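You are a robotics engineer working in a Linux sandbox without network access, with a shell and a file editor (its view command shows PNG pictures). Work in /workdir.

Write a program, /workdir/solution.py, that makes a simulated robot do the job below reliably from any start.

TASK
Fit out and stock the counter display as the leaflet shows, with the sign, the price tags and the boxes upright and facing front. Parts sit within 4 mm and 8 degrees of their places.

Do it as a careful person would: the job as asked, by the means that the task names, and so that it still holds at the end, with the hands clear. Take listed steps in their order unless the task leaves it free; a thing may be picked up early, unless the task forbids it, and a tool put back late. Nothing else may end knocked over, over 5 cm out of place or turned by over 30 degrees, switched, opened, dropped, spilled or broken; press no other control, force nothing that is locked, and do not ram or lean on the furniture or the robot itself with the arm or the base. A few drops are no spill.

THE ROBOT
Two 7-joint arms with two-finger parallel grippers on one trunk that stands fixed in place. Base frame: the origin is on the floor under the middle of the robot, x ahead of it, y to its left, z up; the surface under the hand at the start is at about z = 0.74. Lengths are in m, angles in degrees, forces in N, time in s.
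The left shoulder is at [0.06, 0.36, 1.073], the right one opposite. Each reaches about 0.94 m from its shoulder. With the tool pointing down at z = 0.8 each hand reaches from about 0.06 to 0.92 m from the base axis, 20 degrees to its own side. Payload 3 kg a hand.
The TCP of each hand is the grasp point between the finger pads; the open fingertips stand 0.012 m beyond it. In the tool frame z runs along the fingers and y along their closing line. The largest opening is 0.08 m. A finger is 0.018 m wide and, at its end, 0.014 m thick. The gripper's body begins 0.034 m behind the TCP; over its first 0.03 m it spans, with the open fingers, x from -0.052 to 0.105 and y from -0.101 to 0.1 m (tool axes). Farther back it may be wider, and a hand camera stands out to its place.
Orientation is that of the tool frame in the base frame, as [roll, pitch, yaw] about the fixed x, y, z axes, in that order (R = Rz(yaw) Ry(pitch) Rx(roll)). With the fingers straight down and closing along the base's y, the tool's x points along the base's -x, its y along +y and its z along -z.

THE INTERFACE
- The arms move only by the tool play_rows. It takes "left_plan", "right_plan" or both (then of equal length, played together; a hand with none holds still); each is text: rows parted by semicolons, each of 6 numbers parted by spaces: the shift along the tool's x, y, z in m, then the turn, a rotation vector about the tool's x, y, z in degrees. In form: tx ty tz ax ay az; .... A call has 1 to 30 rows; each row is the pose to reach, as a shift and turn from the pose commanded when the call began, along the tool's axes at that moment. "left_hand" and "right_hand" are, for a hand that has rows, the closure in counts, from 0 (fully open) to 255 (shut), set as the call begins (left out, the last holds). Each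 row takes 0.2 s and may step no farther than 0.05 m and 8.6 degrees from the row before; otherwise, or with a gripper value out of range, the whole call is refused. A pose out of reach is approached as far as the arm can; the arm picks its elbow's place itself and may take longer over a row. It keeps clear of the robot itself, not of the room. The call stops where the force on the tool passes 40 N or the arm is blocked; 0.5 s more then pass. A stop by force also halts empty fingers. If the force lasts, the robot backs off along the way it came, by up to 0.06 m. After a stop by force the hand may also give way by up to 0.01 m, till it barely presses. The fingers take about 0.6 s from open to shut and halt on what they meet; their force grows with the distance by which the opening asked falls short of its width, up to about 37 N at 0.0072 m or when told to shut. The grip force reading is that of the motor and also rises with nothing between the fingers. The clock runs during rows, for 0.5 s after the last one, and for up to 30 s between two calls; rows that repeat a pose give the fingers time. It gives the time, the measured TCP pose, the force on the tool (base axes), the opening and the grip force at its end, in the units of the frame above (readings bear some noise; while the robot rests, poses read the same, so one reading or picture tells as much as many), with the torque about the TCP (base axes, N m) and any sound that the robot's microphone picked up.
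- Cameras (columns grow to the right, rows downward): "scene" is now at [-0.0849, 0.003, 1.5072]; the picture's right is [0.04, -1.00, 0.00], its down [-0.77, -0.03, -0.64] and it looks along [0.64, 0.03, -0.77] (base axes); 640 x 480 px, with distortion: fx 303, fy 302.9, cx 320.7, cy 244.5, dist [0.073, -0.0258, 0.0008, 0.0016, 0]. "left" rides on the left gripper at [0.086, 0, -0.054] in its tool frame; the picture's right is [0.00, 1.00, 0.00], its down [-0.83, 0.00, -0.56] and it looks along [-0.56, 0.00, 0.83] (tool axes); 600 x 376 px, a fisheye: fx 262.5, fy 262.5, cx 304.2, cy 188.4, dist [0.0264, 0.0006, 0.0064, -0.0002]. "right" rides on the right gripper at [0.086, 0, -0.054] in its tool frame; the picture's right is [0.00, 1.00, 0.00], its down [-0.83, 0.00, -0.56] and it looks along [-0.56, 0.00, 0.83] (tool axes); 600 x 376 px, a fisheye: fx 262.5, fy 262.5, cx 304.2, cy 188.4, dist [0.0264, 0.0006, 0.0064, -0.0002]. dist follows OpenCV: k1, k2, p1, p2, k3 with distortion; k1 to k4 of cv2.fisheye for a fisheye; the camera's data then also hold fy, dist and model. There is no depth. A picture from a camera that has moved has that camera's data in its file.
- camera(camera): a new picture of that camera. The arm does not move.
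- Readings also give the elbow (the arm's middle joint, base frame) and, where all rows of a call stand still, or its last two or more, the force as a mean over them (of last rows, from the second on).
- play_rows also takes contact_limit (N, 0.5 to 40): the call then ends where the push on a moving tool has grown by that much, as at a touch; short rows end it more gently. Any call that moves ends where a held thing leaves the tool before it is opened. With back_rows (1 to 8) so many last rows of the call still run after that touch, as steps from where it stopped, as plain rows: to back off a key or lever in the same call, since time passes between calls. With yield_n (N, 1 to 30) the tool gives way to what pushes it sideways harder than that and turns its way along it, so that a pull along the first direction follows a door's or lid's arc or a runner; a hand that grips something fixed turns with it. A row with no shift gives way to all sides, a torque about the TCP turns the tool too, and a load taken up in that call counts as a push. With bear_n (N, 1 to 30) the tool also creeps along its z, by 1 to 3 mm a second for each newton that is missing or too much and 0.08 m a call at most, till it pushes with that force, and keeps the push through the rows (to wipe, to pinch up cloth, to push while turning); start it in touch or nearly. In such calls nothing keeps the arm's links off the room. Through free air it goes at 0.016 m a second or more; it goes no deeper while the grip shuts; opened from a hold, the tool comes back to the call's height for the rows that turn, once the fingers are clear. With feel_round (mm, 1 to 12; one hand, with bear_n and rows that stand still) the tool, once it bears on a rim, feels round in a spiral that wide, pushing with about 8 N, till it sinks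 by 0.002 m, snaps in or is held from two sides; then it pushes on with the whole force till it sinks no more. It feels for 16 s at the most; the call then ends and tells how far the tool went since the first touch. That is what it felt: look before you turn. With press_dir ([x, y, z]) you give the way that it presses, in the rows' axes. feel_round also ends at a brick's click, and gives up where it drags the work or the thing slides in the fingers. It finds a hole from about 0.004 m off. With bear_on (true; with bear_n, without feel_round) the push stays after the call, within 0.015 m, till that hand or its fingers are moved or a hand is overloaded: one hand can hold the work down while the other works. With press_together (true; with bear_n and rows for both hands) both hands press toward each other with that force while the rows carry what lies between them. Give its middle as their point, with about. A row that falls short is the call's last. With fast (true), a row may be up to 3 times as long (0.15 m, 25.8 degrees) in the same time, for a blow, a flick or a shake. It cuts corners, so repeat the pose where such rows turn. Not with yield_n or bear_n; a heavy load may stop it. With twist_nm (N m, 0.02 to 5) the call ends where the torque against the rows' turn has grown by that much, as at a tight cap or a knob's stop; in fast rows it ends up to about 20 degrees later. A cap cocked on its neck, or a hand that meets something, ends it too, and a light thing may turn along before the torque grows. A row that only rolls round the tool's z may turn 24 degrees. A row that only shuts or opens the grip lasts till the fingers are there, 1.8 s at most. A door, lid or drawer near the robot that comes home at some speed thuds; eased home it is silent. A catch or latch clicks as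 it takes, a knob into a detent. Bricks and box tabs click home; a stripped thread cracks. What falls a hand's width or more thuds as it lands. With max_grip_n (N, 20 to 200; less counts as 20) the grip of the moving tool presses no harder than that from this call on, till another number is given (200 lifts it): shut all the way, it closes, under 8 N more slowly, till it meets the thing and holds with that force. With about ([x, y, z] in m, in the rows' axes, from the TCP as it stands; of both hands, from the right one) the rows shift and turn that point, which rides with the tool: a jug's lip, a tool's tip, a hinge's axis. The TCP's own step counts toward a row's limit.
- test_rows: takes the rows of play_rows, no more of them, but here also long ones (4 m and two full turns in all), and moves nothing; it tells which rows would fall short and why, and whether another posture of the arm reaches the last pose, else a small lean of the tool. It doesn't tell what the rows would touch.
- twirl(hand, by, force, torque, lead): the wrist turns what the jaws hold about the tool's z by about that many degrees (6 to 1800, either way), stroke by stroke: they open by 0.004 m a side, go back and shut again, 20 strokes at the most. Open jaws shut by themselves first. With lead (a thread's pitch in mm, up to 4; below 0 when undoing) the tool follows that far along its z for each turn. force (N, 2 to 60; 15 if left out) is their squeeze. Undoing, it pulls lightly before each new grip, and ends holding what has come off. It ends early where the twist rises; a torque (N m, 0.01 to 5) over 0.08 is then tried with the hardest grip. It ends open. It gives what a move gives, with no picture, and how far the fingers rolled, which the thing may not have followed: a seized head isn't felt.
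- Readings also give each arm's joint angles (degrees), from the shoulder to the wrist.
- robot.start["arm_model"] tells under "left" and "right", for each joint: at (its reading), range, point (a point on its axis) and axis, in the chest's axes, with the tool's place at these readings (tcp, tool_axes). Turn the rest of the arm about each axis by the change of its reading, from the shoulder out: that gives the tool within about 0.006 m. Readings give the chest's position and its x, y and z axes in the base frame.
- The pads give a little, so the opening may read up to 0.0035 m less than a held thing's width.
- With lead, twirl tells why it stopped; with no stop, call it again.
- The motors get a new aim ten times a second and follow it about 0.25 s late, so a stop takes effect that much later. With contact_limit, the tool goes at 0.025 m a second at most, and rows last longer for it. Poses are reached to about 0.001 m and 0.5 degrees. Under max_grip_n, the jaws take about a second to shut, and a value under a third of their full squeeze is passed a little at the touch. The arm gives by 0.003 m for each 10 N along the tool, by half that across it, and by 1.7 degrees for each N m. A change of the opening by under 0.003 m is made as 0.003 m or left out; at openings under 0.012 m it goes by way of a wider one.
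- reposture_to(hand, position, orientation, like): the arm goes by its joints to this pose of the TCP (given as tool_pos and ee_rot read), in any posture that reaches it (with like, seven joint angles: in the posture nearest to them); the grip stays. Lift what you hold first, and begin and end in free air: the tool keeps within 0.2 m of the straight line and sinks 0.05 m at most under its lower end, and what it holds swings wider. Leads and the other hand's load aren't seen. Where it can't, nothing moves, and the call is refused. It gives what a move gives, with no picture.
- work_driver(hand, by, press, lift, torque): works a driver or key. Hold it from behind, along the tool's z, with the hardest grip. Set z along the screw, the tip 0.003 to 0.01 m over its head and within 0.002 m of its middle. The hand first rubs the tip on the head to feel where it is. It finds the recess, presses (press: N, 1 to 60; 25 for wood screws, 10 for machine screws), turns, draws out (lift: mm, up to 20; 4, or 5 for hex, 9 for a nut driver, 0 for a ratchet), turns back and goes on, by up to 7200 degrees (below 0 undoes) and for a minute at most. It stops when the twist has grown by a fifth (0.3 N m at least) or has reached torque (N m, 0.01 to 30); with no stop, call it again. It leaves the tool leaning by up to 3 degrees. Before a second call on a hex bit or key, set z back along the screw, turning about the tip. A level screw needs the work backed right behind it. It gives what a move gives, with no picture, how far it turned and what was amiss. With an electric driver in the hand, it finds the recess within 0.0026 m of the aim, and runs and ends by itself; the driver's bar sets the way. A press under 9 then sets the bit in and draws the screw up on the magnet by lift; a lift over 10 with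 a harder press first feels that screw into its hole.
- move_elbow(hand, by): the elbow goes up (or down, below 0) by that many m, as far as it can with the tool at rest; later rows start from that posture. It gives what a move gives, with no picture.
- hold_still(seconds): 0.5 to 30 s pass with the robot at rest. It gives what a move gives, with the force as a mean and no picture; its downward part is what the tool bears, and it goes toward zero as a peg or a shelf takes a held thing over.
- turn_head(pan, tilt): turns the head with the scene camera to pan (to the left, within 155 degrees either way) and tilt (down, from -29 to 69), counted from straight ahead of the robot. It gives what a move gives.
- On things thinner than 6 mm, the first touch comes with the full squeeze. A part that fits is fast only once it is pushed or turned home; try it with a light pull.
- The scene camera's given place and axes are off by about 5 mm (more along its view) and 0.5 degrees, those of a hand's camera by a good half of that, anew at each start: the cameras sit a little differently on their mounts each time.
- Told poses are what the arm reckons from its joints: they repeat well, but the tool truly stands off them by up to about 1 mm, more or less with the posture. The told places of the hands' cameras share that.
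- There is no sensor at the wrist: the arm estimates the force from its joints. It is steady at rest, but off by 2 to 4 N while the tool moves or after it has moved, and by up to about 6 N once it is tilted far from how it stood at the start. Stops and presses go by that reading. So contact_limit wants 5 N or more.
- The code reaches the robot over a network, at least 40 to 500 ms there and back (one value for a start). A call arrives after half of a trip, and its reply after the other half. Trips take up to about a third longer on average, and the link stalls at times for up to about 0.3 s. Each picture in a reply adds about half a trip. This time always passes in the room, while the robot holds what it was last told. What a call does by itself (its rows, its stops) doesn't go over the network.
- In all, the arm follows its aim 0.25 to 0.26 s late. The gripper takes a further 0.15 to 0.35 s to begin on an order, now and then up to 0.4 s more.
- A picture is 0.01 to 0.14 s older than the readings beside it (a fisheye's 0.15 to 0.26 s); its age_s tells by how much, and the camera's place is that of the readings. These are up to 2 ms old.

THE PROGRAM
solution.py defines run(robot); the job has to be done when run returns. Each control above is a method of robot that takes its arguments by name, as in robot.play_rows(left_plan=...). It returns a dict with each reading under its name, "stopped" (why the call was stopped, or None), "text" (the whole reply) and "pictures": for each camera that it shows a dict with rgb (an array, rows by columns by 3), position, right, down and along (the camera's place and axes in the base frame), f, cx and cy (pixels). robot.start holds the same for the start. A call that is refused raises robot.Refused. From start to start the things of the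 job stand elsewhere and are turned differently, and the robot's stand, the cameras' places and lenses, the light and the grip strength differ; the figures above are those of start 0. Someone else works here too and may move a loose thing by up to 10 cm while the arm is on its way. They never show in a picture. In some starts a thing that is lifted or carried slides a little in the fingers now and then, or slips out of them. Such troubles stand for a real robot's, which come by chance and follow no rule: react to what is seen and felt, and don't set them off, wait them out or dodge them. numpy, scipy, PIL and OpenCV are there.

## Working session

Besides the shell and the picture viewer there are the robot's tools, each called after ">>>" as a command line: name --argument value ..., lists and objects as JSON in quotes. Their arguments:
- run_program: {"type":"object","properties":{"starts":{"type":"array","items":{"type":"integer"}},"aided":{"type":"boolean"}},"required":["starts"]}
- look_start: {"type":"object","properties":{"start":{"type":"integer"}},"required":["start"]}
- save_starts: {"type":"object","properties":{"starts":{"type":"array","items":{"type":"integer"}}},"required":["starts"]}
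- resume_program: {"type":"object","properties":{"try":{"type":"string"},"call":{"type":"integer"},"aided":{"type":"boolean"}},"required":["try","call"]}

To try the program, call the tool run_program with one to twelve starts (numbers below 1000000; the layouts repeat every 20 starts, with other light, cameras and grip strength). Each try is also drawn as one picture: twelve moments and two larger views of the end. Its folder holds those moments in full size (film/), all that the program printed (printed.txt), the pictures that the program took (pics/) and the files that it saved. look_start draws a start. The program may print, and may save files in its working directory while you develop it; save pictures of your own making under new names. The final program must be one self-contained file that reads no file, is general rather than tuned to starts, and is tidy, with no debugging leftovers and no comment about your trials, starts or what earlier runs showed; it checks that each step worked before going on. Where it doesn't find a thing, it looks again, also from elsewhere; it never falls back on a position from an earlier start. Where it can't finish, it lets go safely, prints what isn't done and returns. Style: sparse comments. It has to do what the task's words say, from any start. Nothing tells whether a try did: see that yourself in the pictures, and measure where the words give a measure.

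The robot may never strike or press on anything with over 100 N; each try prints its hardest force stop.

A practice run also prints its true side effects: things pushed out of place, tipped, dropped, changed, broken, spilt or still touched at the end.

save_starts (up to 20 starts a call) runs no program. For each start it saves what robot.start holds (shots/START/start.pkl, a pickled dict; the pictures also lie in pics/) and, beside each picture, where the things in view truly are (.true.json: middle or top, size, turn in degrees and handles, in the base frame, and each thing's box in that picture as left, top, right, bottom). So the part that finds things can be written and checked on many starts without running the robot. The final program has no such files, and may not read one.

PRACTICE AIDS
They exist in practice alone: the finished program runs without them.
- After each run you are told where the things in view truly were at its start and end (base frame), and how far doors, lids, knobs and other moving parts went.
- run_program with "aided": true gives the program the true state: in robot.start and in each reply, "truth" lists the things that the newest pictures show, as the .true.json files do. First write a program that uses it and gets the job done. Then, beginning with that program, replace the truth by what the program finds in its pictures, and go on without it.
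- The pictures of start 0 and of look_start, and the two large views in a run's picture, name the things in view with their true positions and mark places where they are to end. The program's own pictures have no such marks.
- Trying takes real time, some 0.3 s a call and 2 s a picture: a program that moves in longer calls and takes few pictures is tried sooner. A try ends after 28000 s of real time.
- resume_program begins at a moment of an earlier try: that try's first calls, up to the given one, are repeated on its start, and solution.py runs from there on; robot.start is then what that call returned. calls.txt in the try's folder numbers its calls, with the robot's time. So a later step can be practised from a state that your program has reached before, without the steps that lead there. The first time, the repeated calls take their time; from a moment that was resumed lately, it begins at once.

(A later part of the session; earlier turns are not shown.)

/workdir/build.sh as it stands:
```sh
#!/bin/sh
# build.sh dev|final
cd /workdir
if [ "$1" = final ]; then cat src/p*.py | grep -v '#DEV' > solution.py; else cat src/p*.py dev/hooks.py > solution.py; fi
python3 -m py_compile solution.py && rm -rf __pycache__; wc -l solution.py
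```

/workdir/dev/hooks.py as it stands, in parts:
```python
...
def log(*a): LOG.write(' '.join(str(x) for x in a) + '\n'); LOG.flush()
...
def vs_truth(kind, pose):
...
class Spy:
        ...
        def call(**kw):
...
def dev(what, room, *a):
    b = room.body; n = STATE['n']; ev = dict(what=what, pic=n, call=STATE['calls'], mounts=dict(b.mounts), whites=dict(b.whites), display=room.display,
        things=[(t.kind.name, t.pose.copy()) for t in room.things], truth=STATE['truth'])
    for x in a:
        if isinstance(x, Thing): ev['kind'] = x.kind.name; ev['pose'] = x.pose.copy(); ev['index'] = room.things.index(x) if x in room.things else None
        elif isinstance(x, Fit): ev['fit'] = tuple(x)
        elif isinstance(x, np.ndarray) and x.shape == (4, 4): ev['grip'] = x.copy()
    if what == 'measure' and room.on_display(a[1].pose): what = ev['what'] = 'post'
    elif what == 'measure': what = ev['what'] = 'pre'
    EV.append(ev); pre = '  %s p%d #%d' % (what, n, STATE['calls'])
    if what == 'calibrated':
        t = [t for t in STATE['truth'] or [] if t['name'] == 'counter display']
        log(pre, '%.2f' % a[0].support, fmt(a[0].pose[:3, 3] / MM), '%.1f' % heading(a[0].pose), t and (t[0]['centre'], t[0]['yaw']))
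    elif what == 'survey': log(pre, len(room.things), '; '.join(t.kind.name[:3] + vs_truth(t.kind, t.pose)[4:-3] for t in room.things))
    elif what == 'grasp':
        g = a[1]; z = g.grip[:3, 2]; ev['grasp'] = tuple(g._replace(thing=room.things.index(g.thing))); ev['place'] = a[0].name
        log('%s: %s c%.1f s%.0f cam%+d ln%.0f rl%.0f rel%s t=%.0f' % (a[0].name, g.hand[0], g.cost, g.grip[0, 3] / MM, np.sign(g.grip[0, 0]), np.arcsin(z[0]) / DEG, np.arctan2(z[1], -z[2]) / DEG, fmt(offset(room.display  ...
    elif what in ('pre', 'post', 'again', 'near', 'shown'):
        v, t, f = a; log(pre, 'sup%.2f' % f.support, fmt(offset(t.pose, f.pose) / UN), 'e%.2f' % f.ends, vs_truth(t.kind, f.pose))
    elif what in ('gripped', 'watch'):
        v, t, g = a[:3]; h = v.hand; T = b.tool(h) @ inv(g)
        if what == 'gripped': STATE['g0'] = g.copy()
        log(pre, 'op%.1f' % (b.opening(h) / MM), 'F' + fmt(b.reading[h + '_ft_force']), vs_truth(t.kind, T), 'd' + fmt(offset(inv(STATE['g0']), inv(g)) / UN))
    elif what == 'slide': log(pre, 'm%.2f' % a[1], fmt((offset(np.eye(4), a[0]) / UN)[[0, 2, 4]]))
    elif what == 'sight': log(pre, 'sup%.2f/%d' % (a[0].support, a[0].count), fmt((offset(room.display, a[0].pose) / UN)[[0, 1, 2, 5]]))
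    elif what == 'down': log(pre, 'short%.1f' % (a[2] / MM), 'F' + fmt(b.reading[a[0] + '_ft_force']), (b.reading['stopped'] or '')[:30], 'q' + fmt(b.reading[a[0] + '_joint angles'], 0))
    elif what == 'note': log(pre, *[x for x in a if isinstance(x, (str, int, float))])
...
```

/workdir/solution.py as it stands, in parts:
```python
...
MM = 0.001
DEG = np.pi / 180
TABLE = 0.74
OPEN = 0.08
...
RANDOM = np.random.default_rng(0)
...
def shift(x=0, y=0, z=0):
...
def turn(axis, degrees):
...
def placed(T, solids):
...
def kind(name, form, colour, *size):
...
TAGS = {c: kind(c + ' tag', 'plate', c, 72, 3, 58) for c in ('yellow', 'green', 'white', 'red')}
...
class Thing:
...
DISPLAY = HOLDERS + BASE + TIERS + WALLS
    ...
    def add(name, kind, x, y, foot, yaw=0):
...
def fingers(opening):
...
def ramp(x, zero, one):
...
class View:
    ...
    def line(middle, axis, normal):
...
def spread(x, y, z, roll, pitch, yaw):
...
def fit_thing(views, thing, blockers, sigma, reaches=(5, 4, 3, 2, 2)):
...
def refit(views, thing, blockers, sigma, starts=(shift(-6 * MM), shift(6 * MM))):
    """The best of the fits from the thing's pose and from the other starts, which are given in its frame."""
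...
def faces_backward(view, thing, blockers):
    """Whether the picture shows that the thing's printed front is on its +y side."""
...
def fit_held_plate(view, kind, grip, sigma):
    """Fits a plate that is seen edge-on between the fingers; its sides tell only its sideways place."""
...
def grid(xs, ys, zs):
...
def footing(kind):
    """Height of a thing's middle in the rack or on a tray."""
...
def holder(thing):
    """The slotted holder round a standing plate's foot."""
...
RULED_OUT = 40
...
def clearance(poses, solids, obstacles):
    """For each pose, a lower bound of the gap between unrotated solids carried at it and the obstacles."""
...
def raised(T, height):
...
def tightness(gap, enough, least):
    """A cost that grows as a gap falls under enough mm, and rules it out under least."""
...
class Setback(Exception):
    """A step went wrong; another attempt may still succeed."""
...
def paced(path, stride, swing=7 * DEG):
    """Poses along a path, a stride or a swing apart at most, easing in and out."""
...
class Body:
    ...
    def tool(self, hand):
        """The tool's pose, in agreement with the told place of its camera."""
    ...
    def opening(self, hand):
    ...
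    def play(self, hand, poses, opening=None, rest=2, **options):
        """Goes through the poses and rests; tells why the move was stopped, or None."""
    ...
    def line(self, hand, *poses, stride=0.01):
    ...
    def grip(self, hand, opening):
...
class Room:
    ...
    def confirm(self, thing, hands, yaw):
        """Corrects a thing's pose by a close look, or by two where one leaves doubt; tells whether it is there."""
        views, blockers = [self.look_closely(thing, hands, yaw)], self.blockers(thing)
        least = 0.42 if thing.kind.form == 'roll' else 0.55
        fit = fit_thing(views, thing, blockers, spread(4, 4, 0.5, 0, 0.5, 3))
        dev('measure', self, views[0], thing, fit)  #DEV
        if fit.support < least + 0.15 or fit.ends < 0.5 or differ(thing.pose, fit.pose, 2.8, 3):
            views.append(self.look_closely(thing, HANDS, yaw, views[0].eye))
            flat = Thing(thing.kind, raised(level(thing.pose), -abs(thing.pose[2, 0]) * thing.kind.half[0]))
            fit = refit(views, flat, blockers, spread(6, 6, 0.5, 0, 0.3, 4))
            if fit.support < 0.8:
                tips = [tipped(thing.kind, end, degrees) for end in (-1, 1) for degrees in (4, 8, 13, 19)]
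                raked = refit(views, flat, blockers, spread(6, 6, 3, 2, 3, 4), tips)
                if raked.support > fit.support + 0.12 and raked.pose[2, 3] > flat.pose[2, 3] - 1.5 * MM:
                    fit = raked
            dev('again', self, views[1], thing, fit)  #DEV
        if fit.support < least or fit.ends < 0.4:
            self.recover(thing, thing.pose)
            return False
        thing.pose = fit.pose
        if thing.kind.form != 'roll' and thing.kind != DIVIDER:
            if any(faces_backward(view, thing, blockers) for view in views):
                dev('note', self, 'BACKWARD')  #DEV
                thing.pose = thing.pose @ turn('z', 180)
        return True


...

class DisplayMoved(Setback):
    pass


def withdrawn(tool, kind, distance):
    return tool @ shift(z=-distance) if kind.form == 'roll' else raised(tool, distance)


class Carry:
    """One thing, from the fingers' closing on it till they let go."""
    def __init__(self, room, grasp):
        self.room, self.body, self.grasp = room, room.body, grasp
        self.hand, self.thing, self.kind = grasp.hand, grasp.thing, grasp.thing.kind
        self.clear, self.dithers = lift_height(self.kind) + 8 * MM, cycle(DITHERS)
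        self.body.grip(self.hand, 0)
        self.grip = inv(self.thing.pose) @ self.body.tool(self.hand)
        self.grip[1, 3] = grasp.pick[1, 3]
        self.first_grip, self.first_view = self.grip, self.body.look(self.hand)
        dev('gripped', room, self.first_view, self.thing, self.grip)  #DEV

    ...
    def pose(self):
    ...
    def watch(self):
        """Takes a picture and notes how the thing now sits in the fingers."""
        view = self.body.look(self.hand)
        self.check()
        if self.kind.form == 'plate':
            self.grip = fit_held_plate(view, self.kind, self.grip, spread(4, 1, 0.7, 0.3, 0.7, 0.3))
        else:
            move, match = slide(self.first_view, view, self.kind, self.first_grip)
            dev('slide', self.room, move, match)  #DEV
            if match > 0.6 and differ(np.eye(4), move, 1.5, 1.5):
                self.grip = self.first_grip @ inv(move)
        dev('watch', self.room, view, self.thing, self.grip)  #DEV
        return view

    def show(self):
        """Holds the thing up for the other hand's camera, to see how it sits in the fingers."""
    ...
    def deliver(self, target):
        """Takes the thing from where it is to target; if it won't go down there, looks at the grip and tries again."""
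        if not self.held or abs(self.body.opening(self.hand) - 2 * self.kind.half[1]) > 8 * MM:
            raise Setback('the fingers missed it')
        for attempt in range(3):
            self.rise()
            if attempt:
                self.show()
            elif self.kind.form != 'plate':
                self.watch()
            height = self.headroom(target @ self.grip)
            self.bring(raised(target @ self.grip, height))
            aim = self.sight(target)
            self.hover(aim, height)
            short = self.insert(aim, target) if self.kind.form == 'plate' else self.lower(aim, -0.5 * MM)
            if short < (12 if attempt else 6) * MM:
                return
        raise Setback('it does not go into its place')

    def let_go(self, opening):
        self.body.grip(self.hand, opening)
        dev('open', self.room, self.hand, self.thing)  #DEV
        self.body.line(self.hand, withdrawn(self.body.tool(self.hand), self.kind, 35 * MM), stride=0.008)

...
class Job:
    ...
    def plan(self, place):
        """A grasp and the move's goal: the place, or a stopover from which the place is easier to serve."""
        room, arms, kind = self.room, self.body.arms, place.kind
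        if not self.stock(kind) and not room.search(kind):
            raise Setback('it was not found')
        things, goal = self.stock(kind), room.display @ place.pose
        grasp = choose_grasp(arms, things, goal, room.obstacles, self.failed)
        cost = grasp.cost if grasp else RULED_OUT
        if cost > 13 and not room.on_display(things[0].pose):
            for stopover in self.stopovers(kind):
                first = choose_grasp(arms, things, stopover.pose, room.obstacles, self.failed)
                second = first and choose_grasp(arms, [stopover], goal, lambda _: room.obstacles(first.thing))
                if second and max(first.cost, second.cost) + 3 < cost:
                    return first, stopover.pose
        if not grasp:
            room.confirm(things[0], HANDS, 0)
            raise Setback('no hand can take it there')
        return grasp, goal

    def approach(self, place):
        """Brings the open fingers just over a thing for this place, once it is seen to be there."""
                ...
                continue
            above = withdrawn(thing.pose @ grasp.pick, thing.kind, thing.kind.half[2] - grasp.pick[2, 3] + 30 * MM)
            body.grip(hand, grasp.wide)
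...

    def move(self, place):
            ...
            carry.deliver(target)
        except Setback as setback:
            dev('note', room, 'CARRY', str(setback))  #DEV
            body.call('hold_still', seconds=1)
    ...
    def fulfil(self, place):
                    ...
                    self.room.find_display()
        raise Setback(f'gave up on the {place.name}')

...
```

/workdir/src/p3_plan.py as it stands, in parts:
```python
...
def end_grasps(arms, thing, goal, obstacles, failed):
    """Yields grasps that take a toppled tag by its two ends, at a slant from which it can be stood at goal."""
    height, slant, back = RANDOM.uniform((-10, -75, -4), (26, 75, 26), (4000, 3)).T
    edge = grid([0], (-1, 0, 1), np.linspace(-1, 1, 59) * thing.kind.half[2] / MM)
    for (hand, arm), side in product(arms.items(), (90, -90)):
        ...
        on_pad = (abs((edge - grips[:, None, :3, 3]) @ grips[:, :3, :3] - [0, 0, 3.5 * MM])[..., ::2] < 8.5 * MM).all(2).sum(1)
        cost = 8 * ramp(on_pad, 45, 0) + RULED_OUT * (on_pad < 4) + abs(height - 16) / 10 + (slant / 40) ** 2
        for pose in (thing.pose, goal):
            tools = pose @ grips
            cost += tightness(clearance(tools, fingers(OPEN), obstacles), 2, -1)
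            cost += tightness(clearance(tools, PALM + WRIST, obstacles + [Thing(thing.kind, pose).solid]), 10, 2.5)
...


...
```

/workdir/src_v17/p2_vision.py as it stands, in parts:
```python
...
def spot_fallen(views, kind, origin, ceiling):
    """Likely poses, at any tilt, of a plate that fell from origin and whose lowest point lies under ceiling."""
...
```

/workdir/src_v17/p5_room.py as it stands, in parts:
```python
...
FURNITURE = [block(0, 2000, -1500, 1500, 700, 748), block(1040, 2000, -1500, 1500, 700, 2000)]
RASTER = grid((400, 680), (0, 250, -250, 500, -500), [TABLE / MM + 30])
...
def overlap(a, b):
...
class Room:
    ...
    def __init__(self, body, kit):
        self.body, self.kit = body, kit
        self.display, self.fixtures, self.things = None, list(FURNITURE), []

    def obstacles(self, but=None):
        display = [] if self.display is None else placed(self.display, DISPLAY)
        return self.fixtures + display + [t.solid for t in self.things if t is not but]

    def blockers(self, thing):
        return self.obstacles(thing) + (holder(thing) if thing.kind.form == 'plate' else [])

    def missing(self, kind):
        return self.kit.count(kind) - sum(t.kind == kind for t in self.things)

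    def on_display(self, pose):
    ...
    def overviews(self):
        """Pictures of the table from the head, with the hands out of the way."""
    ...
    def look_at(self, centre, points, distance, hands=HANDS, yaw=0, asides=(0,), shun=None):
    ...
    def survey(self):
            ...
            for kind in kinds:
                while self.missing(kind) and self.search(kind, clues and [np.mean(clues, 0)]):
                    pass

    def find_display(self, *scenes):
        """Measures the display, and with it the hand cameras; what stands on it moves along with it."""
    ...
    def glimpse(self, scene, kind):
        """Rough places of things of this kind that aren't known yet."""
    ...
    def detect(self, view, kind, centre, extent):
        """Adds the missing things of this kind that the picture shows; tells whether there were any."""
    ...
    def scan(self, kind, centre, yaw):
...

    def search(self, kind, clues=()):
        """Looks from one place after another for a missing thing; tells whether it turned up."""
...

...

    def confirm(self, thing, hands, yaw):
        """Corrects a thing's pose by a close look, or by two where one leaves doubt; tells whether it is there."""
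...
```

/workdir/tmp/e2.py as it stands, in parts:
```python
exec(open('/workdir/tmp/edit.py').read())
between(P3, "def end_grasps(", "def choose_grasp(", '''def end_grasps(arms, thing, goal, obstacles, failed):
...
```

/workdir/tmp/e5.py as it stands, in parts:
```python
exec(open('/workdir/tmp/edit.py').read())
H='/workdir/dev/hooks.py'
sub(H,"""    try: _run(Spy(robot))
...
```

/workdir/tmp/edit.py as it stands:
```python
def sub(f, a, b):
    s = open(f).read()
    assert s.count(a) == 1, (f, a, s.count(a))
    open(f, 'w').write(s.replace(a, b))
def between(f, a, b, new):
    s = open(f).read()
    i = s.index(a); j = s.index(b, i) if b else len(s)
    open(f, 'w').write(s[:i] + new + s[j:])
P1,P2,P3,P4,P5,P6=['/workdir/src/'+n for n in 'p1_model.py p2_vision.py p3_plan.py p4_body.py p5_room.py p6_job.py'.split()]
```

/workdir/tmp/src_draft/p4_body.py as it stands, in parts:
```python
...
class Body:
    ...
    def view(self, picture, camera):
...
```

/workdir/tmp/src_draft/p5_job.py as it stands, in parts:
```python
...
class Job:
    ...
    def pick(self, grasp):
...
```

```bash
cd /workdir; cat > tmp/e3.py <<'EOF'
exec(open('/workdir/tmp/edit.py').read())
sub(P3, "cost += tightness(clearance(tools, fingers(OPEN), obstacles), 2, -1)", "cost += tightness(clearance(tools, fingers(OPEN), obstacles), 4, 1)")
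sub(P3, "RANDOM.uniform((-10, -75, -4), (26, 75, 26), (4000, 3)).T", "RANDOM.uniform((-10, -70, -4), (26, 70, 20), (3000, 3)).T")
sub(P3, "edge = grid([0], (-1, 0, 1), np.linspace(-1, 1, 59) * thing.kind.half[2] / MM)", "edge = grid([0], [0], np.linspace(-1, 1, 59) * thing.kind.half[2] / MM)")
sub(P3, "cost = 8 * ramp(on_pad, 45, 0) + RULED_OUT * (on_pad < 4) +", "cost = 8 * ramp(on_pad, 15, 0) + RULED_OUT * (on_pad < 3) +")
# room
sub(P5, "self.display, self.fixtures, self.things = None, list(FURNITURE), []",
        "self.display, self.fixtures, self.rack, self.things = None, list(FURNITURE), [], []\n        self.dropped = {}")
between(P5, "        display = [] if self.display is None else placed(self.display, DISPLAY)", "    def missing(", '''        display = [] if self.display is None else placed(self.display, DISPLAY)
        rack = self.rack if but and but.toppled else []
        return self.fixtures + display + rack + [t.solid for t in self.things if t is not but]

    def blockers(self, thing):
        return self.obstacles(thing) + (holder(thing) if thing.kind.form == 'plate' and not thing.toppled else [])

''')
sub(P5, '''clues and [np.mean(clues, 0)]):
                    pass
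''', '''clues and [np.mean(clues, 0)]):
                    pass
        self.rack = [s for t in self.things if t.kind.form == 'plate' for s in holder(t)]
''')
between(P5, "    def search(self, kind, clues=()):", "    def confirm(", '''    def hunt(self, kind, origin):
        """Looks from three sides for a plate that fell from origin, however it lies; tells whether it turned up."""
        ceiling = TABLE + (0.13 if self.on_display(origin) else 0.03)
        centre, first = np.r_[origin[:2, 3], (TABLE + ceiling) / 2], RANDOM.uniform(-20, 20)
        points = centre + grid((-60, 0, 60), (-60, 0, 60), [20])
        views = [self.look_at(centre, points, 0.24, yaw=first + yaw) for yaw in (0, 100, -100)]
        things = [Thing(kind, pose) for pose in spot_fallen(views, kind, origin, ceiling)]
        starts = shift(z=-8 * MM), shift(z=-18 * MM)
        fits = [refit(views, thing, self.blockers(thing), spread(5, 5, 5, 8, 5, 5), starts) for thing in things]
        fit = max(enumerate(fits), key=lambda f: f[1].support + 0.3 * f[1].ends - 0.01 * f[0])[1]
        thing = Thing(kind, fit.pose)
        dev('hunt', self, views[0], thing, fit)  #DEV
        if not thing.toppled and any(self.detect(view, kind, centre, 0.1) for view in views):
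            return True
        if kind in TAGS.values() and thing.toppled:
            upside_down = any(faces_backward(view, thing, self.blockers(thing)) for view in views)
        else:
            upside_down = thing.pose[2, 2] < 0
        thing.pose = thing.pose @ turn('x', 180 * upside_down)
        if fit.support > 0.7 and fit.count > 60 and not any(t.kind == kind and overlap(t, thing) for t in self.things):
            self.things.append(thing)
        return thing in self.things

    def search(self, kind, clues=()):
        """Looks from one place after another for a missing thing; tells whether it turned up."""
        with suppress(Setback):
            if kind in self.dropped and self.hunt(kind, self.dropped[kind]):
                return True
        glimpses = (t.pose[:3, 3] for scene in self.overviews() for t in self.glimpse(scene, kind)[:2])
        spots = chain(product(clues, (60, -60, 0)), ((centre, 0) for centre in chain(glimpses, RASTER)))
        return any(self.scan(kind, centre, yaw) for centre, yaw in spots)

    def recover(self, thing, last_seen):
        self.things.remove(thing)
        if thing.kind.form == 'plate':
            self.dropped[thing.kind] = last_seen
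        self.search(thing.kind, [np.r_[last_seen[:2, 3], footing(thing.kind)]])

''')
# job
sub(P6, '''def withdrawn(tool, kind, distance):
    return tool @ shift(z=-distance) if kind.form == 'roll' else raised(tool, distance)
''', '''def withdrawn(tool, thing, distance):
    return tool @ shift(z=-distance) if thing.kind.form == 'roll' or thing.toppled else raised(tool, distance)
''')
sub(P6, "withdrawn(self.body.tool(self.hand), self.kind, 35 * MM)", "withdrawn(self.body.tool(self.hand), self.thing, 35 * MM)")
sub(P6, "withdrawn(thing.pose @ grasp.pick, thing.kind, thing.kind.half[2]", "withdrawn(thing.pose @ grasp.pick, thing, thing.kind.half[2]")
sub(P6, '''        self.grip[1, 3] = grasp.pick[1, 3]
''', '''        self.across = abs(grasp.pick[:3, 1]).argmax()
        self.grip[self.across, 3] = grasp.pick[self.across, 3]
''')
sub(P6, '''        if self.kind.form == 'plate':
            self.grip = fit_held_plate(''', '''        if self.across == 0:
            fit = fit_thing([view], Thing(self.kind, self.pose), [], spread(0.5, 3, 3, 6, 0.5, 0.5), (14, 9, 5, 3, 2))
            dev('shown', self.room, view, Thing(self.kind, self.pose), fit)  #DEV
            self.grip = inv(fit.pose) @ view.tool
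        elif self.kind.form == 'plate':
            self.grip = fit_held_plate(''')
sub(P6, "abs(self.body.opening(self.hand) - 2 * self.kind.half[1]) > 8 * MM", "abs(self.body.opening(self.hand) - 2 * self.kind.half[self.across]) > 8 * MM")
sub(P6, '''            if attempt:
                self.show()
            elif self.kind.form != 'plate':
                self.watch()
''', '''            if attempt and self.across:
                self.show()
            elif self.kind.form != 'plate' or self.across == 0:
                self.watch()
''')
EOF
python3 tmp/e3.py
cat > dev/drops2.py <<'EOF'


# ---- practice only: let each tag fall once over its slot
_rise = Carry.rise; DROPPED = set()
def rise(self):
    if self.kind in TAGS.values() and self.kind not in DROPPED:
        DROPPED.add(self.kind); body, hand = self.body, self.hand; tool = body.tool(hand)
        rng = np.random.default_rng(int(tool[0, 3] * 1e6)); h = rng.uniform(18, 30) * MM
        body.line(hand, raised(tool, h)); T = raised(tool, h) @ shift(rng.uniform(-4, 4) * MM, rng.choice([-1, 1]) * rng.uniform(2.5, 5) * MM) @ turn('x', rng.uniform(-3, 3)); body.line(hand, T)
        body.play(hand, paced([T, raised(T, 0.05)], 0.012), 0.05); body.call('hold_still', seconds=1); body.grip(hand, 0)
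        raise Setback('practice drop')
    _rise(self)
Carry.rise = rise
def _work(self):
    self.room.survey()
    for place in self.steps[:7]:
        try: self.fulfil(place)
        except Exception as e: log('GAVE UP', place.name, traceback.format_exc()[-300:] if not isinstance(e, (Setback, Stuck)) else e)
Job.work = _work
EOF
cat > tmp/e4.py <<'EOF'
exec(open('/workdir/tmp/edit.py').read())
sub(P6, '''class DisplayMoved(Setback):
    pass
''', '''class DisplayMoved(Setback):
    pass


class Stuck(Exception):
    """The job can't go on."""
''')
sub(P6, "raise Setback('it was not found')", "raise Stuck(f'the {kind.name} was not found')")
sub(P6, "raise Setback(f'gave up on the {place.name}')", "raise Stuck(f'gave up on the {place.name}')")
sub(P6, '''    except Setback as setback:
        print('Stopping:', setback)''', '''    except (Setback, Stuck) as reason:
        print('Stopping:', reason)''')
sub('/workdir/dev/hooks.py', "('pre', 'post', 'again', 'near', 'shown')", "('pre', 'post', 'again', 'near', 'shown', 'hunt')")
sub('/workdir/dev/hooks.py', "'e%.2f' % f.ends, vs_truth(t.kind, f.pose))", "'e%.2f' % f.ends, vs_truth(t.kind, f.pose), *['th%.0f n%d' % (np.arctan2(f.pose[2, 1], f.pose[2, 2]) / DEG, f.count)] * (t.kind.form == 'plate' and (t.toppled or what in ('hunt', 'shown'))))")
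EOF
python3 tmp/e4.py; ./build.sh dev; cat dev/drops2.py >> solution.py; python3 -m py_compile solution.py; sed -n '/def confirm/,$p' src/p5_room.py | head -5
```

```text
1750 solution.py
    def confirm(self, thing, hands, yaw):
        """Corrects a thing's pose by a close look, or by two where one leaves doubt; tells whether it is there."""
        views, blockers = [self.look_closely(thing, hands, yaw)], self.blockers(thing)
        least = 0.42 if thing.kind.form == 'roll' else 0.55
        fit = fit_thing(views, thing, blockers, spread(4, 4, 0.5, 0, 0.5, 3))
```

```bash
cd /workdir; cat > tmp/e5.py <<'EOF'
exec(open('/workdir/tmp/edit.py').read())
sub(P5, "thing.pose = thing.pose @ turn('z', 180)\n        return True", "thing.pose = thing.pose @ turn('x' if thing.toppled else 'z', 180)\n        return True")
EOF
python3 tmp/e5.py; ./build.sh dev; cat dev/drops2.py >> solution.py; python3 -m py_compile solution.py
```

```text
1750 solution.py
```

>>> run_program --starts '[1,18,3]' --aided true

```text
start 1: the program ran to its end; ended at 808 s after 364 calls; force stops 0; side effects: none; picture: runs/026_start1/film.png
truly, at the start (base frame, m): counter display middle [0.605, 0.03, 0.797], turned -95.0 degrees; white price tag middle [0.304, -0.023, 0.779], turned -92.0 degrees; red price tag middle [0.313, 0.196, 0.779], turned -92.0 degrees; yellow price tag middle [0.3, -0.133, 0.779], turned -92.0 degrees; green price tag middle [0.309, 0.087, 0.779], turned -92.0 degrees; shelf divider middle [0.371, 0.204, 0.784], turned -92.0 degrees; shelf divider middle [0.357, -0.146, 0.784], turned -92.0 degrees; header sign middle [0.364, 0.029, 0.825], turned -92.0 degrees; mini cling film roll middle [0.432, 0.364, 0.767], turned 2.0 degrees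; mini cling film roll middle [0.432, 0.452, 0.767], turned -2.0 degrees; mini cling film roll middle [0.432, 0.54, 0.767], turned 1.0 degrees; mini cling film box middle [0.657, 0.343, 0.766], turned 1.0 degrees; mini cling film box middle [0.657, 0.418, 0.766], turned -1.0 degrees; mini cling film box middle [0.657, 0.493, 0.766], turned 0.0 degrees; mini cling film box middle [0.657, 0.568, 0.766], turned -2.0 degrees; snack bag roll middle [0.513, -0.305, 0.767], turned -176.0 degrees
truly, at the end (base frame, m): counter display middle [0.605, 0.03, 0.797], turned -95.0 degrees; white price tag middle [0.304, -0.023, 0.779], turned -92.0 degrees; red price tag middle [0.45, -0.07, 0.777], turned -95.0 degrees; yellow price tag middle [0.333, -0.133, 0.761], turned -92.0 degrees; green price tag middle [0.598, -0.082, 0.838], turned -95.0 degrees; shelf divider middle [0.532, 0.036, 0.798], turned -5.0 degrees; shelf divider middle [0.68, 0.025, 0.859], turned -5.0 degrees; header sign middle [0.752, 0.018, 0.9], turned -95.0 degrees; mini cling film roll middle [0.432, 0.364, 0.767], turned 2.0 degrees; mini cling film roll middle [0.432, 0.452, 0.767], turned -2.0 degrees; mini cling film roll middle [0.432, 0.54, 0.767], turned 1.0 degrees; mini cling film box middle [0.657, 0.343, 0.766], turned 1.0 degrees; mini cling film box middle [0.657, 0.418, 0.766], turned -1.0 degrees; mini cling film box middle [0.657, 0.493, 0.766], turned 0.0 degrees; mini cling film box middle [0.657, 0.568, 0.766], turned -2.0 degrees; snack bag roll middle [0.513, -0.305, 0.767], turned -176.0 degrees
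green tag: practice drop
red tag: practice drop
Not done: yellow tag; white tag; box, back; box, front; top box, back; top box, front; green roll, back; green roll, front; green roll, top; red roll, back; red roll, front; silver roll, back; silver roll, front; red roll, top; silver roll, top

start 18: the program ran to its end; ended at 623 s after 314 calls; force stops 0; side effects: none; picture: runs/026_start18/film.png
truly, at the start (base frame, m): counter display middle [0.591, 0.157, 0.797], turned -93.0 degrees; white price tag middle [0.323, 0.12, 0.779], turned -90.0 degrees; red price tag middle [0.323, 0.34, 0.779], turned -90.0 degrees; yellow price tag middle [0.323, 0.01, 0.779], turned -90.0 degrees; green price tag middle [0.323, 0.23, 0.779], turned -90.0 degrees; shelf divider middle [0.381, 0.35, 0.784], turned -90.0 degrees; shelf divider middle [0.381, 0.0, 0.784], turned -90.0 degrees; header sign middle [0.381, 0.175, 0.825], turned -90.0 degrees; mini cling film roll middle [0.425, 0.507, 0.767], turned 6.0 degrees; mini cling film roll middle [0.419, 0.595, 0.767], turned 2.0 degrees; mini cling film roll middle [0.412, 0.683, 0.767], turned 5.0 degrees; mini cling film box middle [0.651, 0.504, 0.766], turned 5.0 degrees; mini cling film box middle [0.646, 0.578, 0.766], turned 3.0 degrees; mini cling film box middle [0.64, 0.653, 0.766], turned 5.0 degrees; mini cling film box middle [0.634, 0.728, 0.766], turned 3.0 degrees; snack bag roll middle [0.462, -0.16, 0.767], turned 178.0 degrees
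truly, at the end (base frame, m): counter display middle [0.591, 0.157, 0.797], turned -93.0 degrees; white price tag middle [0.45, 0.276, 0.777], turned -92.0 degrees; red price tag middle [0.33, 0.34, 0.79], turned -90.0 degrees; yellow price tag middle [0.356, 0.009, 0.761], turned -90.0 degrees; green price tag middle [0.345, 0.233, 0.761], turned -90.0 degrees; shelf divider middle [0.519, 0.16, 0.798], turned -3.0 degrees; shelf divider middle [0.665, 0.154, 0.859], turned 178.0 degrees; header sign middle [0.736, 0.15, 0.9], turned -93.0 degrees; mini cling film roll middle [0.425, 0.507, 0.767], turned 6.0 degrees; mini cling film roll middle [0.419, 0.595, 0.767], turned 2.0 degrees; mini cling film roll middle [0.412, 0.683, 0.767], turned 5.0 degrees; mini cling film box middle [0.651, 0.504, 0.766], turned 5.0 degrees; mini cling film box middle [0.646, 0.578, 0.766], turned 3.0 degrees; mini cling film box middle [0.64, 0.653, 0.766], turned 5.0 degrees; mini cling film box middle [0.634, 0.728, 0.766], turned 3.0 degrees; snack bag roll middle [0.462, -0.16, 0.767], turned 178.0 degrees
white tag: practice drop
Not done: yellow tag; green tag; red tag; box, back; box, front; top box, back; top box, front; green roll, back; green roll, front; green roll, top; red roll, back; red roll, front; silver roll, back; silver roll, front; red roll, top; silver roll, top

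start 3: the program ran to its end; ended at 725 s after 347 calls; force stops 0; side effects: none; picture: runs/026_start3/film.png
truly, at the start (base frame, m): counter display middle [0.675, 0.076, 0.797], turned -90.0 degrees; white price tag middle [0.371, 0.005, 0.779], turned -94.0 degrees; red price tag middle [0.385, 0.224, 0.779], turned -94.0 degrees; yellow price tag middle [0.364, -0.105, 0.779], turned -94.0 degrees; green price tag middle [0.378, 0.115, 0.779], turned -94.0 degrees; shelf divider middle [0.443, 0.231, 0.784], turned -94.0 degrees; shelf divider middle [0.421, -0.119, 0.784], turned -94.0 degrees; header sign middle [0.432, 0.056, 0.825], turned -94.0 degrees; mini cling film roll middle [0.47, 0.405, 0.767], turned 6.0 degrees; mini cling film roll middle [0.465, 0.492, 0.767], turned 2.0 degrees; mini cling film roll middle [0.459, 0.58, 0.767], turned 5.0 degrees; mini cling film box middle [0.696, 0.398, 0.766], turned 5.0 degrees; mini cling film box middle [0.691, 0.473, 0.766], turned 3.0 degrees; mini cling film box middle [0.687, 0.548, 0.766], turned 4.0 degrees; mini cling film box middle [0.682, 0.623, 0.766], turned 2.0 degrees; snack bag roll middle [0.529, -0.272, 0.767], turned -178.0 degrees
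truly, at the end (base frame, m): counter display middle [0.676, 0.076, 0.797], turned -90.0 degrees; white price tag middle [0.529, 0.187, 0.777], turned -90.0 degrees; red price tag middle [0.341, 0.218, 0.747], turned -91.0 degrees; yellow price tag middle [0.336, -0.103, 0.756], turned -94.0 degrees; green price tag middle [0.678, -0.037, 0.838], turned -90.0 degrees; shelf divider middle [0.75, 0.076, 0.859], turned -180.0 degrees; shelf divider middle [0.603, 0.076, 0.798], turned -180.0 degrees; header sign middle [0.823, 0.076, 0.9], turned -90.0 degrees; mini cling film roll middle [0.47, 0.405, 0.767], turned 6.0 degrees; mini cling film roll middle [0.465, 0.492, 0.767], turned 2.0 degrees; mini cling film roll middle [0.459, 0.58, 0.767], turned 5.0 degrees; mini cling film box middle [0.696, 0.398, 0.766], turned 5.0 degrees; mini cling film box middle [0.691, 0.473, 0.766], turned 3.0 degrees; mini cling film box middle [0.687, 0.548, 0.766], turned 4.0 degrees; mini cling film box middle [0.682, 0.623, 0.766], turned 2.0 degrees; snack bag roll middle [0.529, -0.272, 0.767], turned -178.0 degrees
green tag: practice drop
white tag: practice drop
Not done: yellow tag; red tag; box, back; box, front; top box, back; top box, front; green roll, back; green roll, front; green roll, top; red roll, back; red roll, front; silver roll, back; silver roll, front; red roll, top; silver roll, top
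```

```bash
cd /workdir; for r in runs/026_*; do echo == $r; sed -n '/^yellow tag/,$p' $r/log.txt | grep -v 'reposture_to\|hold_still\| scan ' | cut -c1-150 | grep -v '^  \(watch\|sight\|down\|near\)' | head -48; done
```

```text
== runs/026_start1
yellow tag: l c1.7 s-9 cam-1 ln0 rl0 rel[0 -0] t=300
  pre p31 #143 sup1.00 [0.3 -1.1 -0.1 0.0 0.1 -0.8] e1.00 true[-0.4 -0.0 0.1] y1 t0
  gripped p33 #155 op2.6 F[0.2 0.9 1.2] true[-0.3 0.1 0.1] y1 t0 d[0.0 -0.0 0.0 0.0 0.0 0.0]
  note p33 #160 CARRY practice drop
GAVE UP yellow tag                                                                                         ~~~~~~~~~~~~~~~~~~~~~~~~~~~~~~~~~~~~~~~~~~~
TypeError: can't multiply sequence by non-int of type 'numpy.bool'

green tag: r c1.0 s1 cam+1 ln-0 rl0 rel[0 -0] t=378
  pre p37 #182 sup1.00 [-1.2 -1.1 -0.1 0.0 -0.1 0.3] e1.00 true[1.0 -0.1 0.1] y-0 t0
  gripped p39 #194 op2.6 F[-0.3 0.6 -0.2] true[1.0 0.9 0.2] y-0 t0 d[0.0 0.0 0.0 0.0 0.0 0.0]
  note p39 #199 CARRY practice drop
  hunt p42 #212 sup0.67 [0.0 -0.0 -0.0 0.0 -0.0 0.0] e0.15 true[8.7 1.6 0.6] y0 t0 th-4 n133
  note p42 #212 SETBACK practice drop
green tag: l c1.6 s15 cam-1 ln-0 rl0 rel[0 -0] t=463
  pre p43 #214 sup1.00 [1.4 -0.1 -0.1 0.0 0.1 -0.4] e1.00 true[-0.8 -0.2 0.1] y1 t0
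  gripped p45 #226 op2.6 F[-0.7 1.0 0.6] true[-0.9 -0.7 0.2] y-0 t0 d[0.0 0.0 0.0 0.0 -0.0 0.0]
  post p48 #244 sup0.84 [1.4 1.1 -0.0 0.0 0.0 -0.2] e0.72 true[-1.1 -1.1 0.1] y-0 t0
white tag: l c0.9 s-1 cam-1 ln0 rl0 rel[0 0] t=524
  pre p49 #246 sup0.98 [0.7 -0.4 -0.1 -0.0 0.2 -0.1] e0.95 true[-0.9 -0.3 0.1] y0 t0
  gripped p51 #255 op2.6 F[-0.2 0.6 -0.9] true[-0.9 -0.4 0.1] y0 t0 d[0.0 0.0 0.0 0.0 0.0 -0.0]
  note p51 #260 CARRY practice drop
GAVE UP white tag                                                                                         ~~~~~~~~~~~~~~~~~~~~~~~~~~~~~~~~~~~~~~~~~~~~
TypeError: can't multiply sequence by non-int of type 'numpy.bool'

red tag: l c2.6 s6 cam-1 ln-11 rl0 rel[0 -0] t=602
  pre p55 #280 sup1.00 [0.7 -1.1 -0.1 -0.0 0.1 -0.3] e1.00 true[-0.1 0.4 0.1] y1 t0
  gripped p57 #292 op2.6 F[0.2 0.0 1.9] true[0.1 -0.6 0.1] y-0 t0 d[0.0 -0.0 0.0 0.0 0.0 -0.0]
  note p57 #297 CARRY practice drop
  hunt p60 #313 sup0.77 [-0.0 0.0 0.0 0.0 -0.0 -0.0] e0.92 true[-0.3 -0.3 -0.6] y-0 t11 th-1 n118
  note p60 #313 SETBACK practice drop
red tag: r c3.1 s7 cam+1 ln-0 rl0 rel[0 -0] t=682
  pre p61 #318 sup0.30 [0.6 -3.7 0.0 -0.0 -0.1 -4.0] e0.31 true[3.2 2.0 7.0] y2 t11
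  again p62 #324 sup0.98 [2.6 -2.2 4.7 -0.6 -10.4 -1.6] e0.98 true[1.3 0.3 2.3] y-0 t11
red tag: r c3.7 s6 cam+1 ln-0 rl0 rel[0 -0] t=722
  pre p63 #330 sup1.00 [-0.8 -0.4 -0.1 -0.0 -0.2 -0.5] e1.00 true[2.1 0.7 2.5] y0 t11
  gripped p65 #342 op2.6 F[0.4 0.6 0.3] true[2.2 0.2 2.5] y0 t11 d[0.0 0.0 0.0 0.0 0.0 0.0]
  post p68 #360 sup0.90 [-1.8 -0.8 -0.1 -0.0 -0.0 -0.2] e0.82 true[1.9 0.2 -0.7] y-0 t0
FINAL 12 unseen; upper divider [0.4 1.0 0.7]; red tag [-0.5 -0.8 -0.7]
real 346 s cpu 52
== runs/026_start18
yellow tag: l c0.9 s-1 cam-1 ln0 rl0 rel[0 0] t=272
  pre p31 #142 sup0.99 [0.9 -0.5 -0.1 -0.0 0.1 -0.0] e0.97 true[0.1 -0.5 0.1] y-1 t0
  gripped p33 #154 op2.6 F[1.5 0.1 -0.9] true[0.1 0.0 0.1] y-1 t0 d[0.0 0.0 -0.0 -0.0 -0.0 0.0]
  note p33 #159 CARRY practice drop
GAVE UP yellow tag                                                                                         ~~~~~~~~~~~~~~~~~~~~~~~~~~~~~~~~~~~~~~~~~~~
TypeError: can't multiply sequence by non-int of type 'numpy.bool'

green tag: l c3.0 s9 cam-1 ln-14 rl0 rel[0 0] t=344
  pre p37 #177 sup1.00 [0.7 -1.7 -0.1 -0.0 0.1 0.1] e1.00 true[-0.0 -0.1 0.1] y0 t0
  gripped p39 #189 op2.6 F[-0.3 0.8 0.6] true[-0.1 -0.4 -0.0] y0 t0 d[0.0 -0.0 0.0 0.0 0.0 -0.0]
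  note p39 #194 CARRY practice drop
GAVE UP green tag                                                                                         ~~~~~~~~~~~~~~~~~~~~~~~~~~~~~~~~~~~~~~~~~~~~
TypeError: can't multiply sequence by non-int of type 'numpy.bool'

white tag: r c1.7 s-16 cam+1 ln-0 rl0 rel[0 0] t=407
  pre p43 #211 sup0.92 [0.3 -2.5 -0.0 -0.0 -0.1 0.2] e0.79 true[0.3 -0.1 0.0] y-0 t0
  gripped p45 #223 op2.6 F[-0.2 0.5 0.1] true[0.2 0.3 -0.0] y-0 t0 d[0.0 0.0 0.0 0.0 -0.0 0.0]
  note p45 #228 CARRY practice drop
  hunt p48 #240 sup0.94 [-0.0 -0.0 -0.0 -0.0 -0.0 -0.0] e0.95 true[-0.1 0.3 0.1] y0 t12 th-3 n247
  note p48 #240 SETBACK practice drop
white tag: l c1.8 s3 cam-1 ln0 rl0 rel[0 0] t=474
  pre p49 #245 sup0.18 [1.3 -2.6 0.0 -0.0 -0.0 -1.0] e0.33 true[-1.4 -3.1 7.0] y-6 t12
  again p50 #248 sup0.94 [-0.5 -4.8 7.3 -2.8 -11.1 -7.2] e0.95 true[0.4 -0.8 -0.3] y1 t12
white tag: l c2.2 s2 cam-1 ln-5 rl0 rel[0 0] t=499
  pre p51 #250 sup0.98 [0.0 0.1 -0.1 0.0 0.0 0.0] e0.94 true[0.4 -0.9 -0.3] y0 t12
  gripped p53 #262 op2.6 F[2.5 2.1 -1.3] true[0.5 -0.5 -0.3] y0 t12 d[-0.0 0.0 0.0 0.0 0.0 0.0]
  post p56 #280 sup0.83 [0.8 0.0 -0.1 0.0 0.1 -0.1] e0.56 true[-0.6 -0.0 -0.6] y1 t0
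red tag: l c6.5 s23 cam-1 ln-33 rl0 rel[-0 -0] t=551
  pre p57 #282 sup1.00 [1.3 -3.2 -0.1 -0.0 0.1 -0.1] e1.00 true[-0.2 -0.1 0.1] y0 t0
  again p58 #284 sup0.81 [1.1 -2.7 0.2 -0.0 0.1 -0.6] e1.00 true[0.1 -0.6 -0.2] y1 t0
  gripped p60 #293 op2.6 F[-0.6 1.8 1.5] true[0.1 -0.5 -0.1] y1 t0 d[-0.0 -0.0 0.0 0.0 0.0 -0.0]
  note p60 #298 CARRY practice drop
GAVE UP red tag                                                                                         ~~~~~~~~~~~~~~~~~~~~~~~~~~~~~~~~~~~~~~~~~~~~~~
TypeError: can't multiply sequence by non-int of type 'numpy.bool'

FINAL 13 unseen; sign [0.4 -2.1 1.2]; lower divider [1.0 -0.3 0.4]
real 289 s cpu 51
== runs/026_start3
yellow tag: l c1.1 s-0 cam-1 ln0 rl0 rel[0 0] t=289
  pre p32 #140 sup0.99 [1.1 -0.9 -0.1 -0.0 0.1 -0.2] e1.00 true[0.5 -0.6 0.1] y-1 t0
  gripped p34 #152 op2.4 F[0.5 -0.8 1.0] true[0.3 0.2 0.1] y-1 t0 d[0.0 0.0 0.0 0.0 -0.0 0.0]
  note p34 #157 CARRY practice drop
GAVE UP yellow tag                                                                                         ~~~~~~~~~~~~~~~~~~~~~~~~~~~~~~~~~~~~~~~~~~~
TypeError: can't multiply sequence by non-int of type 'numpy.bool'

green tag: r c1.1 s1 cam+1 ln-0 rl0 rel[0 0] t=367
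  pre p38 #180 sup0.96 [-0.4 -1.6 -0.0 0.0 -0.1 -0.5] e0.91 true[1.0 1.2 0.1] y0 t0
  gripped p40 #192 op2.4 F[0.6 0.1 -0.4] true[1.0 1.2 0.0] y0 t0 d[0.0 0.0 0.0 -0.0 -0.0 -0.0]
  note p40 #197 CARRY practice drop
  hunt p43 #210 sup0.93 [0.0 0.0 -0.0 0.0 -0.0 0.0] e0.96 true[1.5 0.8 -0.8] y-0 t0 th0 n153
  note p43 #210 SETBACK practice drop
green tag: l c1.5 s17 cam-1 ln0 rl0 rel[0 0] t=447
  pre p44 #212 sup0.99 [1.2 0.7 -0.1 0.0 0.1 -0.2] e0.98 true[0.3 -0.1 0.1] y0 t0
  gripped p46 #224 op2.4 F[-0.2 1.6 1.0] true[0.3 -0.4 0.2] y0 t0 d[0.0 -0.0 0.0 0.0 0.0 0.0]
  post p49 #241 sup0.88 [1.5 0.6 -0.1 -0.0 0.0 -0.1] e0.79 true[0.1 0.0 0.2] y-0 t0
white tag: l c0.9 s-0 cam-1 ln0 rl0 rel[-0 0] t=504
  pre p50 #243 sup1.00 [0.6 -0.6 -0.1 0.0 0.1 -0.2] e1.00 true[0.3 -0.5 0.1] y-0 t0
  gripped p52 #254 op2.4 F[0.4 0.4 0.0] true[0.3 -0.6 0.1] y-0 t0 d[0.0 0.0 -0.0 -0.0 -0.0 0.0]
  note p52 #259 CARRY practice drop
  hunt p55 #276 sup0.49 [-0.0 0.0 0.0 0.0 -0.0 -0.0] e0.38 true[0.2 -3.2 7.9] y-0 t0 th12 n111
  note p55 #276 SETBACK practice drop
white tag: r c1.4 s-17 cam+1 ln-0 rl0 rel[-0 0] t=578
  pre p56 #280 sup1.00 [-0.8 -1.4 -0.1 0.0 -0.1 -0.3] e1.00 true[0.8 0.4 0.1] y-0 t0
  gripped p58 #292 op2.4 F[0.0 0.7 -0.9] true[0.8 0.5 0.1] y-0 t0 d[0.0 0.0 0.0 0.0 0.0 0.0]
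  post p61 #311 sup0.94 [0.7 -0.7 -0.1 -0.0 -0.1 -0.5] e0.85 true[1.3 1.1 -0.6] y0 t0
red tag: r c1.3 s1 cam+1 ln-0 rl0 rel[0 0] t=649
  pre p62 #313 sup1.00 [-0.3 -2.3 -0.1 -0.0 -0.1 0.3] e1.00 true[1.4 0.4 0.1] y-1 t0
  gripped p64 #325 op2.4 F[-0.2 -1.0 0.1] true[1.3 0.6 0.2] y0 t0 d[0.0 -0.0 -0.0 0.0 0.0 0.0]
  note p64 #330 CARRY practice drop
GAVE UP red tag                                                                                         ~~~~~~~~~~~~~~~~~~~~~~~~~~~~~~~~~~~~~~~~~~~~~~
TypeError: can't multiply sequence by non-int of type 'numpy.bool'

FINAL 12 unseen; white tag [1.0 -0.9 -0.7]; sign [0.5 -0.3 1.1]
real 321 s cpu 49
```

```bash
cd /workdir; sed -i "s/\* (t.kind.form == 'plate' and (t.toppled or what in ('hunt', 'shown'))))/* bool(t.kind.form == 'plate' and (t.toppled or what in ('hunt', 'shown'))))/" dev/hooks.py; grep -c 'bool(t.kind' dev/hooks.py; ./build.sh dev; cat dev/drops2.py >> solution.py; python3 -m py_compile solution.py
```

```text
1
1750 solution.py
```

>>> run_program --starts '[1,18]' --aided true

```text
start 1: the program ran to its end; ended at 1290 s after 549 calls; force stops 0; side effects: rs ticket red on the floor; picture: runs/027_start1/film.png
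truly, at the start (base frame, m): counter display middle [0.605, 0.03, 0.797], turned -95.0 degrees; white price tag middle [0.304, -0.023, 0.779], turned -92.0 degrees; red price tag middle [0.313, 0.196, 0.779], turned -92.0 degrees; yellow price tag middle [0.3, -0.133, 0.779], turned -92.0 degrees; green price tag middle [0.309, 0.087, 0.779], turned -92.0 degrees; shelf divider middle [0.371, 0.204, 0.784], turned -92.0 degrees; shelf divider middle [0.357, -0.146, 0.784], turned -92.0 degrees; header sign middle [0.364, 0.029, 0.825], turned -92.0 degrees; mini cling film roll middle [0.432, 0.364, 0.767], turned 2.0 degrees; mini cling film roll middle [0.432, 0.452, 0.767], turned -2.0 degrees; mini cling film roll middle [0.432, 0.54, 0.767], turned 1.0 degrees; mini cling film box middle [0.657, 0.343, 0.766], turned 1.0 degrees; mini cling film box middle [0.657, 0.418, 0.766], turned -1.0 degrees; mini cling film box middle [0.657, 0.493, 0.766], turned 0.0 degrees; mini cling film box middle [0.657, 0.568, 0.766], turned -2.0 degrees; snack bag roll middle [0.513, -0.305, 0.767], turned -176.0 degrees
truly, at the end (base frame, m): counter display middle [0.605, 0.03, 0.797], turned -95.0 degrees; white price tag middle [0.468, 0.153, 0.777], turned -95.0 degrees; yellow price tag middle [0.616, 0.142, 0.838], turned -94.0 degrees; green price tag middle [0.331, 0.085, 0.761], turned -92.0 degrees; shelf divider middle [0.533, 0.036, 0.798], turned -5.0 degrees; shelf divider middle [0.68, 0.025, 0.859], turned -5.0 degrees; header sign middle [0.752, 0.018, 0.9], turned -95.0 degrees; mini cling film roll middle [0.432, 0.364, 0.767], turned 2.0 degrees; mini cling film roll middle [0.432, 0.452, 0.767], turned -2.0 degrees; mini cling film roll middle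 [0.432, 0.54, 0.767], turned 1.0 degrees; mini cling film box middle [0.657, 0.343, 0.766], turned 1.0 degrees; mini cling film box middle [0.657, 0.418, 0.766], turned -1.0 degrees; mini cling film box middle [0.657, 0.493, 0.766], turned 0.0 degrees; mini cling film box middle [0.657, 0.568, 0.766], turned -2.0 degrees; snack bag roll middle [0.513, -0.305, 0.767], turned -176.0 degrees; snack bag roll middle [0.516, -0.393, 0.767], turned 180.0 degrees
yellow tag: practice drop
green tag: practice drop
green tag: no hand can take it there
green tag: no hand can take it there
green tag: no hand can take it there
green tag: no hand can take it there
green tag: no hand can take it there
green tag: no hand can take it there
green tag: no hand can take it there
white tag: practice drop
red tag: practice drop
Not done: green tag; red tag; box, back; box, front; top box, back; top box, front; green roll, back; green roll, front; green roll, top; red roll, back; red roll, front; silver roll, back; silver roll, front; red roll, top; silver roll, top

start 18: the program ran to its end; ended at 1106 s after 523 calls; force stops 0; side effects: none; picture: runs/027_start18/film.png
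truly, at the start (base frame, m): counter display middle [0.591, 0.157, 0.797], turned -93.0 degrees; white price tag middle [0.323, 0.12, 0.779], turned -90.0 degrees; red price tag middle [0.323, 0.34, 0.779], turned -90.0 degrees; yellow price tag middle [0.323, 0.01, 0.779], turned -90.0 degrees; green price tag middle [0.323, 0.23, 0.779], turned -90.0 degrees; shelf divider middle [0.381, 0.35, 0.784], turned -90.0 degrees; shelf divider middle [0.381, 0.0, 0.784], turned -90.0 degrees; header sign middle [0.381, 0.175, 0.825], turned -90.0 degrees; mini cling film roll middle [0.425, 0.507, 0.767], turned 6.0 degrees; mini cling film roll middle [0.419, 0.595, 0.767], turned 2.0 degrees; mini cling film roll middle [0.412, 0.683, 0.767], turned 5.0 degrees; mini cling film box middle [0.651, 0.504, 0.766], turned 5.0 degrees; mini cling film box middle [0.646, 0.578, 0.766], turned 3.0 degrees; mini cling film box middle [0.64, 0.653, 0.766], turned 5.0 degrees; mini cling film box middle [0.634, 0.728, 0.766], turned 3.0 degrees; snack bag roll middle [0.462, -0.16, 0.767], turned 178.0 degrees
truly, at the end (base frame, m): counter display middle [0.591, 0.157, 0.797], turned -93.0 degrees; white price tag middle [0.45, 0.275, 0.777], turned -93.0 degrees; red price tag middle [0.349, 0.128, 0.768], turned -90.0 degrees; yellow price tag middle [0.598, 0.269, 0.838], turned -93.0 degrees; green price tag middle [0.273, 0.229, 0.745], turned -90.0 degrees; shelf divider middle [0.517, 0.16, 0.798], turned -2.0 degrees; shelf divider middle [0.665, 0.154, 0.859], turned 177.0 degrees; header sign middle [0.738, 0.15, 0.9], turned -93.0 degrees; mini cling film roll middle [0.425, 0.507, 0.767], turned 6.0 degrees; mini cling film roll middle [0.419, 0.595,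 0.767], turned 2.0 degrees; mini cling film roll middle [0.412, 0.683, 0.767], turned 5.0 degrees; mini cling film box middle [0.651, 0.504, 0.766], turned 5.0 degrees; mini cling film box middle [0.646, 0.578, 0.766], turned 3.0 degrees; mini cling film box middle [0.64, 0.653, 0.766], turned 5.0 degrees; mini cling film box middle [0.634, 0.728, 0.766], turned 3.0 degrees; snack bag roll middle [0.462, -0.16, 0.767], turned 178.0 degrees
yellow tag: practice drop
green tag: practice drop
green tag: no hand can take it there
green tag: no hand can take it there
green tag: no hand can take it there
green tag: no hand can take it there
green tag: no hand can take it there
green tag: no hand can take it there
green tag: no hand can take it there
white tag: practice drop
red tag: practice drop
red tag: the fingers met something
red tag: the fingers met something
red tag: the fingers met something
red tag: the fingers met something
red tag: the fingers met something
red tag: the fingers met something
Not done: green tag; red tag; box, back; box, front; top box, back; top box, front; green roll, back; green roll, front; green roll, top; red roll, back; red roll, front; silver roll, back; silver roll, front; red roll, top; silver roll, top
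```

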